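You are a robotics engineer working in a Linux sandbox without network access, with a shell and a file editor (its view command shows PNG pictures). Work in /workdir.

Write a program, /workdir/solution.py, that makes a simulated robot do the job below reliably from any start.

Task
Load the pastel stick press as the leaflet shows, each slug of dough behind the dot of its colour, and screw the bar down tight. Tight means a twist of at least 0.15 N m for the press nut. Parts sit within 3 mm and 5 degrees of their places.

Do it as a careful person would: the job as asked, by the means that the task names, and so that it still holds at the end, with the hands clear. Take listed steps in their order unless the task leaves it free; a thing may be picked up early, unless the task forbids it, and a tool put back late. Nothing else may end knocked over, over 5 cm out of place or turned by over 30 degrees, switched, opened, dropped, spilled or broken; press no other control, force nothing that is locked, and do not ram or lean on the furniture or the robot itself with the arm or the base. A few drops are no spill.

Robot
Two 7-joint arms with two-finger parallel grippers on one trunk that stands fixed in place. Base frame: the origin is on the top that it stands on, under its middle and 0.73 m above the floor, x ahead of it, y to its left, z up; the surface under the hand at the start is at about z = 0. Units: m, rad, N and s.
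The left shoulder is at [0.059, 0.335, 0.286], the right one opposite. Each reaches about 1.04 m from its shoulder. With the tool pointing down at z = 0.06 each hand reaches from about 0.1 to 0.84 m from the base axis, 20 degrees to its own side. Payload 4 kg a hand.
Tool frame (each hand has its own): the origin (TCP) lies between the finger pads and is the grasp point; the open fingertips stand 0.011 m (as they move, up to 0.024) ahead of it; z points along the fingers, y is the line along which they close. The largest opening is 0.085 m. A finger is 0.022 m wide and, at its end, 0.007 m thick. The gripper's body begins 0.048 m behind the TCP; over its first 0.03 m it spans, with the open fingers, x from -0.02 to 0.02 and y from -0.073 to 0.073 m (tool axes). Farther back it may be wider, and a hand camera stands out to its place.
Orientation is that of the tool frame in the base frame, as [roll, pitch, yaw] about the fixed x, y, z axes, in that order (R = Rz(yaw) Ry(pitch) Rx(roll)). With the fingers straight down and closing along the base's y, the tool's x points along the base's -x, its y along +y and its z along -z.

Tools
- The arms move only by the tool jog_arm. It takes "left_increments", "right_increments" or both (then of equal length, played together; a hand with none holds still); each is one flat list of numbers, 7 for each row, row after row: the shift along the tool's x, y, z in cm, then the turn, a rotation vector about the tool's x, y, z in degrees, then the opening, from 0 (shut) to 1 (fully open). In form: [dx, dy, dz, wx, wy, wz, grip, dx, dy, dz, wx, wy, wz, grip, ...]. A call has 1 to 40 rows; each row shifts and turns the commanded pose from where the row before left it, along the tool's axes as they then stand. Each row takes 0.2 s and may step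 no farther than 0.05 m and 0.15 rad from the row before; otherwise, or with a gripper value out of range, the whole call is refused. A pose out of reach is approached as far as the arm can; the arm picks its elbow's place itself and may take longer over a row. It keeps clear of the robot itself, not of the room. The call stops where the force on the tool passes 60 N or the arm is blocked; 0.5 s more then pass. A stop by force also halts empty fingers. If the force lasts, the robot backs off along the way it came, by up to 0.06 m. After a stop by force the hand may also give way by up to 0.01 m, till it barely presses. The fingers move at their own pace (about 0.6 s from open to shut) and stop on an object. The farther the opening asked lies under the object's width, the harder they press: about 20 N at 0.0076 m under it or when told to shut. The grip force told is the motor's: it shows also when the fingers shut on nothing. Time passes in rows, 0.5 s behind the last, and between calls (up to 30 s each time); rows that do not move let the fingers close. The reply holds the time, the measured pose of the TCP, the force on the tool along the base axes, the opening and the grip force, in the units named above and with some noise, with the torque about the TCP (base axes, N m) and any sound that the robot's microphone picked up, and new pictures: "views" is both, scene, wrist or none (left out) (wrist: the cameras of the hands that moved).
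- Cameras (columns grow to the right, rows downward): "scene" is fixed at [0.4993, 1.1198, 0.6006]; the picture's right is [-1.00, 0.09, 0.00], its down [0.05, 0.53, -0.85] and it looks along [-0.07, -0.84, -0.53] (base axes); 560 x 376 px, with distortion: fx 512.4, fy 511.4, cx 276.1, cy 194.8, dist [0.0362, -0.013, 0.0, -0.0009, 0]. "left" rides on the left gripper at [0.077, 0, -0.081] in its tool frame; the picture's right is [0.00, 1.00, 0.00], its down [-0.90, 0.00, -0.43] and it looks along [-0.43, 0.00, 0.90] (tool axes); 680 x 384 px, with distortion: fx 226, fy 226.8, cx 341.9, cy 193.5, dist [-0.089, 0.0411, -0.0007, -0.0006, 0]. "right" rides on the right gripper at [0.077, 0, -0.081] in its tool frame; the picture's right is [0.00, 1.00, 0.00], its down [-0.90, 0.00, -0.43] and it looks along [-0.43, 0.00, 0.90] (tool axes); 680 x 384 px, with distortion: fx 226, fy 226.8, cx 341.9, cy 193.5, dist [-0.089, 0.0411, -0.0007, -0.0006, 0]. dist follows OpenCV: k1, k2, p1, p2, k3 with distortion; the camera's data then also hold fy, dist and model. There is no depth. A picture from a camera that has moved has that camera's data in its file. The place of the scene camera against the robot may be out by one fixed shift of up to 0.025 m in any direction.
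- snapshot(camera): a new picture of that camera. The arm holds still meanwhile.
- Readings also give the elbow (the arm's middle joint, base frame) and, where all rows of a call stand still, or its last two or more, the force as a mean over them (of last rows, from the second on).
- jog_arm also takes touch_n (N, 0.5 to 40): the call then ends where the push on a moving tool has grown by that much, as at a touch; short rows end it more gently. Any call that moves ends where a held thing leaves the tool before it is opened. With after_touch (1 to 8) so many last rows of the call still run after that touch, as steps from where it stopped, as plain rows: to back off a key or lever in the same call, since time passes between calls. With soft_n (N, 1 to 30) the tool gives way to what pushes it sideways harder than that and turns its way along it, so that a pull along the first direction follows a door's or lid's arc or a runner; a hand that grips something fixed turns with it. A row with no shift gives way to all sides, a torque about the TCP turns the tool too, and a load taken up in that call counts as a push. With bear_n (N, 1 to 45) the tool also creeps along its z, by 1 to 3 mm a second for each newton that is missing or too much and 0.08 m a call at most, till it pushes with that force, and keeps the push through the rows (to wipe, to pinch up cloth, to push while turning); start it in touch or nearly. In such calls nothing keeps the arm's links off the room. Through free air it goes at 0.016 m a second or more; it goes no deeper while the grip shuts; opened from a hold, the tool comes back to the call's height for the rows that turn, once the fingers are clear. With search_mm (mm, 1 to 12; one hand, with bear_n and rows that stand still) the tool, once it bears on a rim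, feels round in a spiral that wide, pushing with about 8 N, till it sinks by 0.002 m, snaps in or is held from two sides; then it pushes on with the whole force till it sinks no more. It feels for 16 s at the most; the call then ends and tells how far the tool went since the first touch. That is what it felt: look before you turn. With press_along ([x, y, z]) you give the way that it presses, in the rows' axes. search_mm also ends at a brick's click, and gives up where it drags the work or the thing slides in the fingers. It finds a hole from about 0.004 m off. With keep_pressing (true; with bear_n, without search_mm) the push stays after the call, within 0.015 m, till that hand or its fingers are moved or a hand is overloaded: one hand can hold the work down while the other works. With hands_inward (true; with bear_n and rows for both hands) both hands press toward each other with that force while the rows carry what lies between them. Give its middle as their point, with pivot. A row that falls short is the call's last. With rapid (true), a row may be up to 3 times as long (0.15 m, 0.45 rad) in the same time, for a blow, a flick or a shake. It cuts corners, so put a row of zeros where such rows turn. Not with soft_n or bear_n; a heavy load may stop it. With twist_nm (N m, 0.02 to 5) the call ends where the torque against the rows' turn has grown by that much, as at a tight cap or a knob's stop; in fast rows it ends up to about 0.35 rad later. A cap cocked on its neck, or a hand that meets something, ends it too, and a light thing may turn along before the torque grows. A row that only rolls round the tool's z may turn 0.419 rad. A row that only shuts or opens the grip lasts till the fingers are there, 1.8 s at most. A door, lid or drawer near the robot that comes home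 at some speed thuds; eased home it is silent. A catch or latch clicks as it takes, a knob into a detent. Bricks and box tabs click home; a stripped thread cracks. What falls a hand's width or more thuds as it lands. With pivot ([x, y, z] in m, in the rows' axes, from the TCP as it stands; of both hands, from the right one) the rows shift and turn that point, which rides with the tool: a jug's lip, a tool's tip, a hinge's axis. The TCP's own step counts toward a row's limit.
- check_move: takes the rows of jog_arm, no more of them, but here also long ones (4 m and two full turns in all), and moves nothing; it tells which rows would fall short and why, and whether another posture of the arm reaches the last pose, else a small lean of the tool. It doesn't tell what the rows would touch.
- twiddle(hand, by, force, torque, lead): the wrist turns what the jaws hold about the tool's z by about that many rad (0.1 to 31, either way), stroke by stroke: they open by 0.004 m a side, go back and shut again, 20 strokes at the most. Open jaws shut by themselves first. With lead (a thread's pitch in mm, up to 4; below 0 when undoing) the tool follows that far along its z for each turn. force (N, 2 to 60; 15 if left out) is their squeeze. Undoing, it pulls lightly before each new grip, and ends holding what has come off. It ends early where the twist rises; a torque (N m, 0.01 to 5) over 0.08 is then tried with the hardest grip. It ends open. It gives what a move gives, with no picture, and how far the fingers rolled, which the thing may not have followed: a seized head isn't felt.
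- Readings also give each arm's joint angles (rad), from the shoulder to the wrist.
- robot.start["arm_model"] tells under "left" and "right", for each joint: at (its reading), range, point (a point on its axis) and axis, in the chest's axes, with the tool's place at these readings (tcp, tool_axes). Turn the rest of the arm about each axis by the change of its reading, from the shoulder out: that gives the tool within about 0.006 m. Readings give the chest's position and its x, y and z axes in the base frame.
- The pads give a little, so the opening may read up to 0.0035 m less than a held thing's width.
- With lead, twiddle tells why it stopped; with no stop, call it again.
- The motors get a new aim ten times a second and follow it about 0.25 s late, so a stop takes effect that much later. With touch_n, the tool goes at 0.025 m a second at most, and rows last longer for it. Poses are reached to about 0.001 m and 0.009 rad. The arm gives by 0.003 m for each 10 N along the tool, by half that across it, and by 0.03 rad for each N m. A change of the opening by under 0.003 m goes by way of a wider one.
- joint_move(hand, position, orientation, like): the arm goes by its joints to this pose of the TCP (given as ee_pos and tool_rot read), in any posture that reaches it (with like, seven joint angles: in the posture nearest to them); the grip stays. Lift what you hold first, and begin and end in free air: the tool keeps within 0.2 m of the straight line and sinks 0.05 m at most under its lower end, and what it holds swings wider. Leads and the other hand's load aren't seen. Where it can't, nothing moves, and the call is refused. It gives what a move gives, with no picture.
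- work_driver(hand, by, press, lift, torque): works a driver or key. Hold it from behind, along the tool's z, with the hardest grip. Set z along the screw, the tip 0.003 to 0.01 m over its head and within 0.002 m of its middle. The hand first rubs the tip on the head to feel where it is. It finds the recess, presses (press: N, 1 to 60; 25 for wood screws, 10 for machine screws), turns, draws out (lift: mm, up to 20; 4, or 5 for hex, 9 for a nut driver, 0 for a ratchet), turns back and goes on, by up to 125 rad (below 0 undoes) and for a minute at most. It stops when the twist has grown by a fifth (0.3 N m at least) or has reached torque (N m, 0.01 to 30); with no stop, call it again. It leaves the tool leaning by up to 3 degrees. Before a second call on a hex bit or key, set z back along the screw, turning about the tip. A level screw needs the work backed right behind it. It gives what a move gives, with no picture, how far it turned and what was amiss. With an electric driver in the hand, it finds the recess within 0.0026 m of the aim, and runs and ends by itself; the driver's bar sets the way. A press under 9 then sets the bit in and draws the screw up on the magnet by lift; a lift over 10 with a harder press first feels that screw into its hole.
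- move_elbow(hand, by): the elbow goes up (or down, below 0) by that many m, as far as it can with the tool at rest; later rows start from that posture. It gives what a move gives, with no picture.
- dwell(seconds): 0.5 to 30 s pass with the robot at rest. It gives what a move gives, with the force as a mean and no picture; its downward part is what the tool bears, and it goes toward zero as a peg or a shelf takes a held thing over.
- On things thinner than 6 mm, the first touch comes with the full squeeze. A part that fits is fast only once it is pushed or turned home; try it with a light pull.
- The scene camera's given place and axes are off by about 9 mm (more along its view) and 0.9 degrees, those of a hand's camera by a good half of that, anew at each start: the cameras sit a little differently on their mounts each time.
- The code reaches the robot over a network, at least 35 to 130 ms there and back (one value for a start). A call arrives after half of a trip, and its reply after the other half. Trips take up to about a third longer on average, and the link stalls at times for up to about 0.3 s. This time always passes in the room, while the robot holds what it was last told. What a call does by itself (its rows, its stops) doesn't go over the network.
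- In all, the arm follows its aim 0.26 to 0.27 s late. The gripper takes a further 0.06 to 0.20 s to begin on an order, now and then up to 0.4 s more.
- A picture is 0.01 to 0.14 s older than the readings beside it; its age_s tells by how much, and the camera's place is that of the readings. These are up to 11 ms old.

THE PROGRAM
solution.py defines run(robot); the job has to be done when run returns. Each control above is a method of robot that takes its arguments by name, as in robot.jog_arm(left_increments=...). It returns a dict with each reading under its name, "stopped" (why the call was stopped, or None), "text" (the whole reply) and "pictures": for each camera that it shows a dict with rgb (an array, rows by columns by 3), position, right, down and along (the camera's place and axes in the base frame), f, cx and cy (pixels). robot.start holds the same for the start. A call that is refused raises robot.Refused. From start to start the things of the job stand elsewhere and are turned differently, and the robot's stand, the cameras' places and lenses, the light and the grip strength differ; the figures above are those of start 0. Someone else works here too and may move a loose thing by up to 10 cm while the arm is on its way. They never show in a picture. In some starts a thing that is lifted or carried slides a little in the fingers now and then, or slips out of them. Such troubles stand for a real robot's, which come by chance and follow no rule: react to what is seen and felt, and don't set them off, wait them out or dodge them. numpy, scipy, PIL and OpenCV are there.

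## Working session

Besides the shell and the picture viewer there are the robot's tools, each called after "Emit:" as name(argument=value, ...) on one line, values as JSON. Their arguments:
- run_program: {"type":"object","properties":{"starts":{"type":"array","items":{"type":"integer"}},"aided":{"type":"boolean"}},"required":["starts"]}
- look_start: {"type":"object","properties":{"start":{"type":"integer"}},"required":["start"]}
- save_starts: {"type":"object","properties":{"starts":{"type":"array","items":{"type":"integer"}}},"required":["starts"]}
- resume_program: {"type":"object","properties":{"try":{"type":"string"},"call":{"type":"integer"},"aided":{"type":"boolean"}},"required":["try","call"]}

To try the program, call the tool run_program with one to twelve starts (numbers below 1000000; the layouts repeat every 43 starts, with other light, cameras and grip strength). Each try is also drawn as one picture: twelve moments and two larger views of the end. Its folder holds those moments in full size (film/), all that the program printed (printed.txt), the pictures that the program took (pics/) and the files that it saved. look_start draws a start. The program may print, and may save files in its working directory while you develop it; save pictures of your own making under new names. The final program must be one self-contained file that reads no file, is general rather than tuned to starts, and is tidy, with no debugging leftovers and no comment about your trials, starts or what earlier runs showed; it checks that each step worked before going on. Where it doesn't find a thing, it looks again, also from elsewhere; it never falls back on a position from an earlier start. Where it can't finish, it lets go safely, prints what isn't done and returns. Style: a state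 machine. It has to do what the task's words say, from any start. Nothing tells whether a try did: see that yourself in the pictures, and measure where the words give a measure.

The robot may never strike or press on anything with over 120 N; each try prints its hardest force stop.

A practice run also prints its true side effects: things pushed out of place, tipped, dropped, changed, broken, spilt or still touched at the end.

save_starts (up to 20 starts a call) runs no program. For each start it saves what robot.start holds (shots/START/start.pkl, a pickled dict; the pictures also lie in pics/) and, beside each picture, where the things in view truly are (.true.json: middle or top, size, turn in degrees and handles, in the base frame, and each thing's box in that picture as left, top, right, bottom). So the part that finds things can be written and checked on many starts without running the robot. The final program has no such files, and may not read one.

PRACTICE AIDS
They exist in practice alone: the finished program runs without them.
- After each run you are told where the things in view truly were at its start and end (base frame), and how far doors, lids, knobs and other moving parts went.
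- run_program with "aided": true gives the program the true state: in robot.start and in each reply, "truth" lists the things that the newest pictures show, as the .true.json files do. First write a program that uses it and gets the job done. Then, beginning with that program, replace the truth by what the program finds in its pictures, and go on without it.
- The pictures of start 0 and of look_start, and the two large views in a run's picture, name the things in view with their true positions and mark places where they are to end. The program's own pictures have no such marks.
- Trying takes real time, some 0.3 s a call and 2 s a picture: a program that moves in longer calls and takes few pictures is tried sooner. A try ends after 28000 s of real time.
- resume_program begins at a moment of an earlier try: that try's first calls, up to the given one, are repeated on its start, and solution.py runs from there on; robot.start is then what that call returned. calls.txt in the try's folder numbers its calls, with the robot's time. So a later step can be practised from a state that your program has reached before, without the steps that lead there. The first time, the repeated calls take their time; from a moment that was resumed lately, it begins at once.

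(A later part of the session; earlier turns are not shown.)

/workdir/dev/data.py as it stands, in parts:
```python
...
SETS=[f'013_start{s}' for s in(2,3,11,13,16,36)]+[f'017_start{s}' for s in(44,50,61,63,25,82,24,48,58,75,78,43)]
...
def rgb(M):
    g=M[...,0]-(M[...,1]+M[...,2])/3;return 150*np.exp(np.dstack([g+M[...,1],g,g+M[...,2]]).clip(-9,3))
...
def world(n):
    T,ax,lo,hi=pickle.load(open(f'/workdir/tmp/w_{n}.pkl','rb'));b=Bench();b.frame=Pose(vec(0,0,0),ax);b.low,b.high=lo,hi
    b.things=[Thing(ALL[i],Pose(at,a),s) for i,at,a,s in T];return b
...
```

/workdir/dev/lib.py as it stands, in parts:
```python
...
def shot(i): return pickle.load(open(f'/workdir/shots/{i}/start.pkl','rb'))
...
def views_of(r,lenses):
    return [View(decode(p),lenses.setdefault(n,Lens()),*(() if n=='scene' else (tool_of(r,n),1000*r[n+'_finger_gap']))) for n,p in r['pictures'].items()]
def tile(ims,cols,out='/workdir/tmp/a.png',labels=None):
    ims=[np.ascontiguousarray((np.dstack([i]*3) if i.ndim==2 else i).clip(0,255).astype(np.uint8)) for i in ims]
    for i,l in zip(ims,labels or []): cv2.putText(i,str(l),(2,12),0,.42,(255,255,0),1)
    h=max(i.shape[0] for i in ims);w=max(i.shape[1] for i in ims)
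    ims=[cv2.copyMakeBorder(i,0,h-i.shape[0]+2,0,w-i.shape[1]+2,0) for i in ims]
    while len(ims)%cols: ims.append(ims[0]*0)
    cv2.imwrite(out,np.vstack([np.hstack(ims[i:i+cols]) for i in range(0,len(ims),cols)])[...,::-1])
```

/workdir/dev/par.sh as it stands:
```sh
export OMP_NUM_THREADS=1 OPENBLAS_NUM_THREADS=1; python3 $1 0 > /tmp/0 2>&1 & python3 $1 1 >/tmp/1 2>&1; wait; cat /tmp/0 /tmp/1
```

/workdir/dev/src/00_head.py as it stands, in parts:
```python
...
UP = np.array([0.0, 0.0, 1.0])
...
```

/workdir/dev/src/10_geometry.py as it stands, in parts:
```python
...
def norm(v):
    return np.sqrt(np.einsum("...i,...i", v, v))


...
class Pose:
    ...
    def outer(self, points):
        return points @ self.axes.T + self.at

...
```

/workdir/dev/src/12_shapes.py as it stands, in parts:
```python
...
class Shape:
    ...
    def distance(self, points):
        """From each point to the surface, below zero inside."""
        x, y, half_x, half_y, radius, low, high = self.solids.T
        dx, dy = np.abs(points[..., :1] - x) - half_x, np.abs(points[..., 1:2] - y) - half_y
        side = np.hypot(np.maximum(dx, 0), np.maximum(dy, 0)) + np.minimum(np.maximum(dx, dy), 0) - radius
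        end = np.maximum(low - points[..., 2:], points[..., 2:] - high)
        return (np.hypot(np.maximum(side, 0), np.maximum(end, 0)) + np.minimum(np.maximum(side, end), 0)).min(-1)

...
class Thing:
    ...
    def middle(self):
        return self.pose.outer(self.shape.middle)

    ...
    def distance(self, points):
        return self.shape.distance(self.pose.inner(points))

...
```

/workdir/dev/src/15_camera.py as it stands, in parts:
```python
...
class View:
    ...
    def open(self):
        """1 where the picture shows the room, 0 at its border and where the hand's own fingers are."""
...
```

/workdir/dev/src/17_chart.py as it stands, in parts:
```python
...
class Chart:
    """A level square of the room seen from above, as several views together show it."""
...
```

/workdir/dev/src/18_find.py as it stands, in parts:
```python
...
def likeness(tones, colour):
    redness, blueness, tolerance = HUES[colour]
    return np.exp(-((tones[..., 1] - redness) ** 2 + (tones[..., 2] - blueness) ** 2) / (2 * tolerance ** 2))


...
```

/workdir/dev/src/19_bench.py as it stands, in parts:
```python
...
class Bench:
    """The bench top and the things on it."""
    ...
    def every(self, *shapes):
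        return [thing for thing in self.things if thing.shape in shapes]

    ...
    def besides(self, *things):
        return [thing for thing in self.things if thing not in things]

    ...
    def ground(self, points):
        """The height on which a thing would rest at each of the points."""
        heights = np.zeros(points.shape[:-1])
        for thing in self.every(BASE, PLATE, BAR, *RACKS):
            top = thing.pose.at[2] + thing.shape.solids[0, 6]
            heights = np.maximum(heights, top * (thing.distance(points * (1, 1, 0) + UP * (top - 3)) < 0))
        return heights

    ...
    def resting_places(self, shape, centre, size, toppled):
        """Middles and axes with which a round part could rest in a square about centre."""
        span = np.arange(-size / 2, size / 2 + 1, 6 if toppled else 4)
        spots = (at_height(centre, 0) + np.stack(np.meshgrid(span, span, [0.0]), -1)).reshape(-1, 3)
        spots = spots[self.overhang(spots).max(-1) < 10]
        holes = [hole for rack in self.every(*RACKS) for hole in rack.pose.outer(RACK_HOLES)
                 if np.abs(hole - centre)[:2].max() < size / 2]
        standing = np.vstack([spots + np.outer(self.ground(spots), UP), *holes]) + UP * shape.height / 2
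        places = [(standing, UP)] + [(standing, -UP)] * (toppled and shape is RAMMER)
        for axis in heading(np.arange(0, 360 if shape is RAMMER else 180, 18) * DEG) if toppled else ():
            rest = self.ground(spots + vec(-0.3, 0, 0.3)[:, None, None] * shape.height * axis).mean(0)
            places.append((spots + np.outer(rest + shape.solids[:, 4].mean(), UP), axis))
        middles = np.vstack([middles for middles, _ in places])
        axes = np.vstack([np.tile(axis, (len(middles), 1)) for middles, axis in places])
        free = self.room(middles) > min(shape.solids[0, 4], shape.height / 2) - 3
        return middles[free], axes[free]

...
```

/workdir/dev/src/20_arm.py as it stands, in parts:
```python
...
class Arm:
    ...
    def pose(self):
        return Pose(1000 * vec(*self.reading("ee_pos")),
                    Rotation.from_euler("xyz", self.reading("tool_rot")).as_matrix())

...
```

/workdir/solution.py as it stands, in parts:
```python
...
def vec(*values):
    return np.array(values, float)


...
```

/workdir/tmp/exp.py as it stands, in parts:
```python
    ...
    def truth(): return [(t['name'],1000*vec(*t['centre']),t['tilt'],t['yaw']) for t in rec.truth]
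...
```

View /workdir/tmp/a.png

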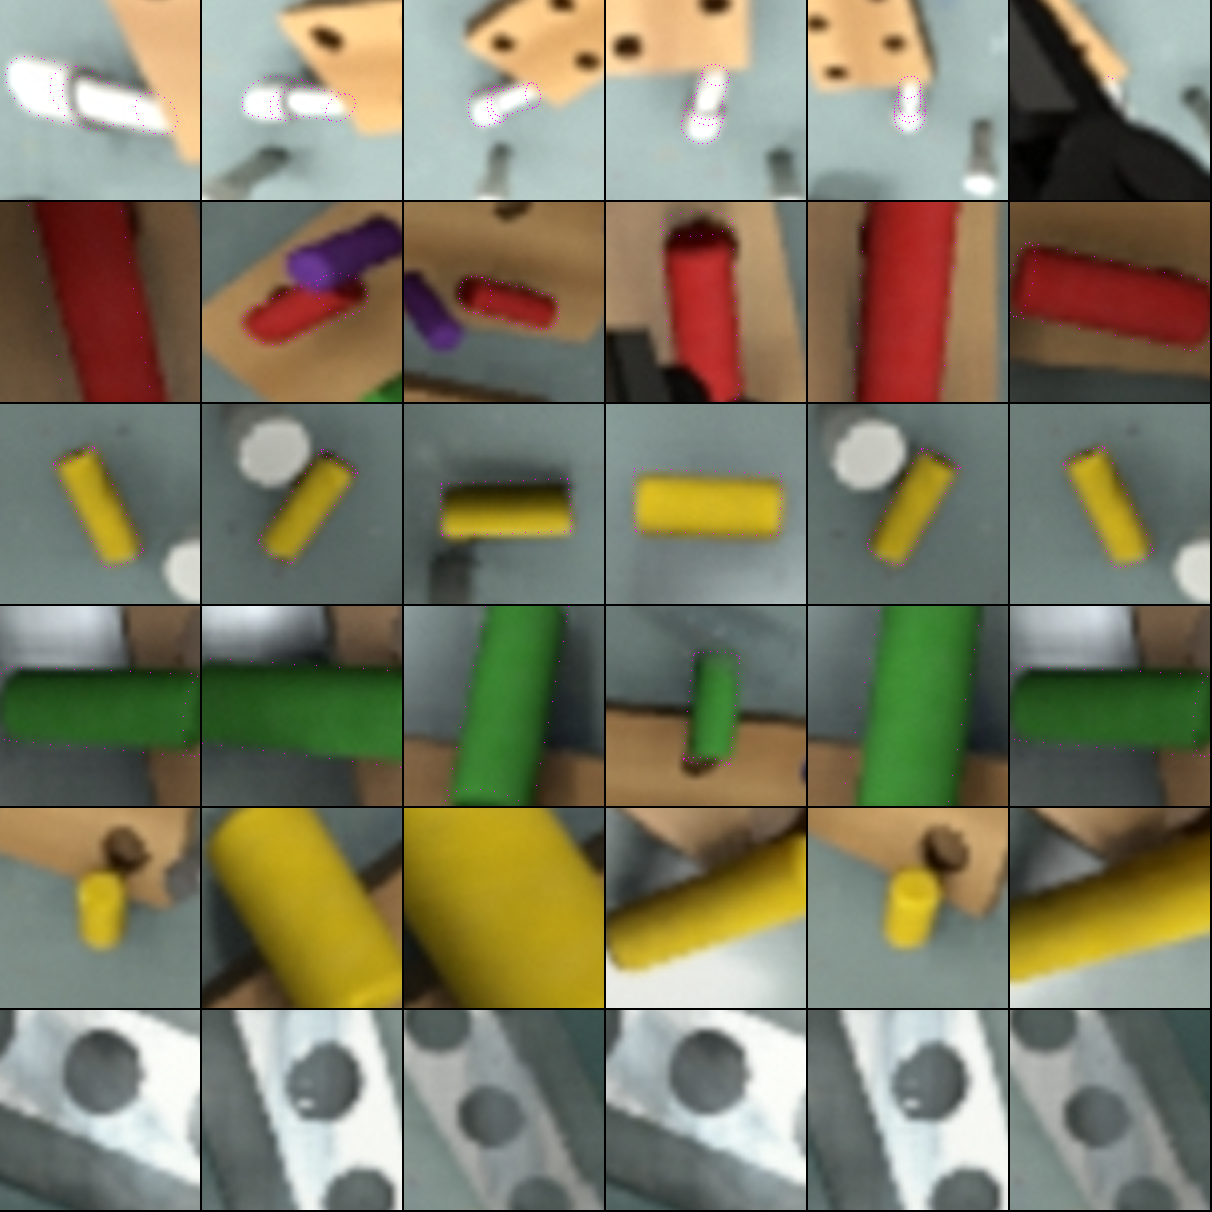

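```bash
cd /workdir
python3 - <<'E'
p='/workdir/dev/src/19_bench.py';s=open(p).read()
a=s.index("        holes = [hole");b=s.index("        places = [(standing")
s=s[:a]+'''        holes = np.reshape([hole for rack in self.every(*RACKS) for hole in rack.pose.outer(RACK_HOLES)
                            if np.abs(hole - centre)[:2].max() < size / 2 + 10 and shape is not NUT], (-1, 3))
        firm = spots[norm((spots[:, None] - holes)[..., :2]).min(1, initial=99) > 10]
        standing = np.vstack([firm + np.outer(self.ground(firm), UP), holes]) + UP * shape.height / 2
'''+s[b:]
open(p,'w').write(s)
E
cat > tmp/g.py <<'E'
import sys;sys.path.insert(0,'dev')
from data import *
for n in SETS:
    b=world(n);o=[]
    for s in(PLATE,BAR):
        t=b.every(s)[0]
        for x in(-45,0,45): o.append(min(u.distance(t.pose.outer(vec(x,k*s.width/2,6))) for k in(-1,1) for u in b.besides(t) if s is PLATE or u.shape is not PLATE))
    print(n,np.round(o),[round(min(u.distance(t.middle) for u in b.besides(t))-15) for t in b.every(NUT)],round(min(norm(t.middle[:2]) for t in b.things)))
for i in range(0,43,2):
    s=shot(i);V=views_of(s,{});b=Bench()
    C=Chart(V,vec(400,0,0),2000,5);m=ndimage.binary_opening((likeness(C.tones,'bench')>.5)&(C.count>0),iterations=2)
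    hull=cv2.fillConvexPoly(np.zeros(m.shape,'u1'),cv2.convexHull(np.argwhere(m)[:,::-1].astype('i4')),1)>0
    w=ndimage.binary_opening(likeness(C.tones,'wood')>.5,iterations=2)&hull
    T=np.array([t['centre'] for t in truth(i)])*1000
    if i%6==0: globals().setdefault('ims',[]).extend([rgb(C.tones)[::-1,60:],(np.dstack([w,m,hull])*200)[::-1,60:]])
    print(i,C.points[w].mean(0)[:2].round(),T.mean(0)[:2].round(),end=';')
tile(ims,4)
E
python3 tmp/g.py; grep -i twiddle runs/011_start0/calls.txt | cut -c1-150
```

```text
013_start2 [38. 41. 44. 21. 47. 36.] [40, 50] 356
013_start3 [36. 32. 28. 64. 73. 83.] [53, 57] 347
013_start11 [ 26.  44.  40. 100.  62.  36.] [34, 53] 389
013_start13 [22. 21. 19. 77. 70. 63.] [27, 84] 328
013_start16 [20. 22. 25. 57. 56. 82.] [36, 124] 114
013_start36 [25. 26. 27. 71. 64. 58.] [55, 61] 241
017_start44 [ 34.  35.  36. 100. 103.  89.] [85, 69] 137
017_start50 [55. 44. 34. 49. 58. 67.] [70, 43] 359
017_start61 [35. 38. 40. 40. 39. 37.] [82, 143] 384
017_start63 [28. 27. 25. 63. 28. 29.] [31, 46] 301
017_start25 [31. 28.  7. 52. 54. 35.] [32, 59] 208
017_start82 [25. 25. 24. 85. 76. 68.] [78, 45] 230
017_start24 [63. 58. 54. 60. 44. 62.] [44, 44] 256
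017_start48 [29. 38. 46. 83. 72. 61.] [70, 30] 337
017_start58 [24. 23. 22. 85. 85. 86.] [50, 24] 332
017_start75 [25. 23. 22. 34. 74. 73.] [40, 62] 258
017_start78 [34. 53. 80. 93. 80. 67.] [43, 69] 266
017_start43 [31. 30. 30. 43. 37. 32.] [51, 51] 246
0 [524. 374.] [481. 419.];2 [ 556. -566.] [ 605. -522.];4 [497. 474.] [442. 489.];6 [ 593. -599.] [ 616. -456.];8 [588. 502.] [488. 482.];10 [ 488. -511.] [ 537. -466.];12 [574. 419.] [531. 457.];14 [602. 500.] [489. 531.];16 [ 407. -417.] [ 440. -378.];18 [564. 466.] [583. 520.];20 [567. 469.] [512. 487.];22 [565. 402.] [538. 452.];24 [559. 399.] [554. 450.];26 [ 520. -556.] [ 558. -494.];28 [520. 488.] [473. 567.];30 [ 482. -474.] [ 527. -410.];32 [590. 431.] [534. 475.];34 [613. 453.] [580. 504.];36 [ 449. -481.] [ 503. -426.];38 [ 461. -484.] [ 548. -456.];40 [579. 409.] [501. 455.];42 [ 460. -483.] [ 572. -445.];309 511.1 s twiddle
311 583.3 s twiddle
313 636.2 s twiddle
```

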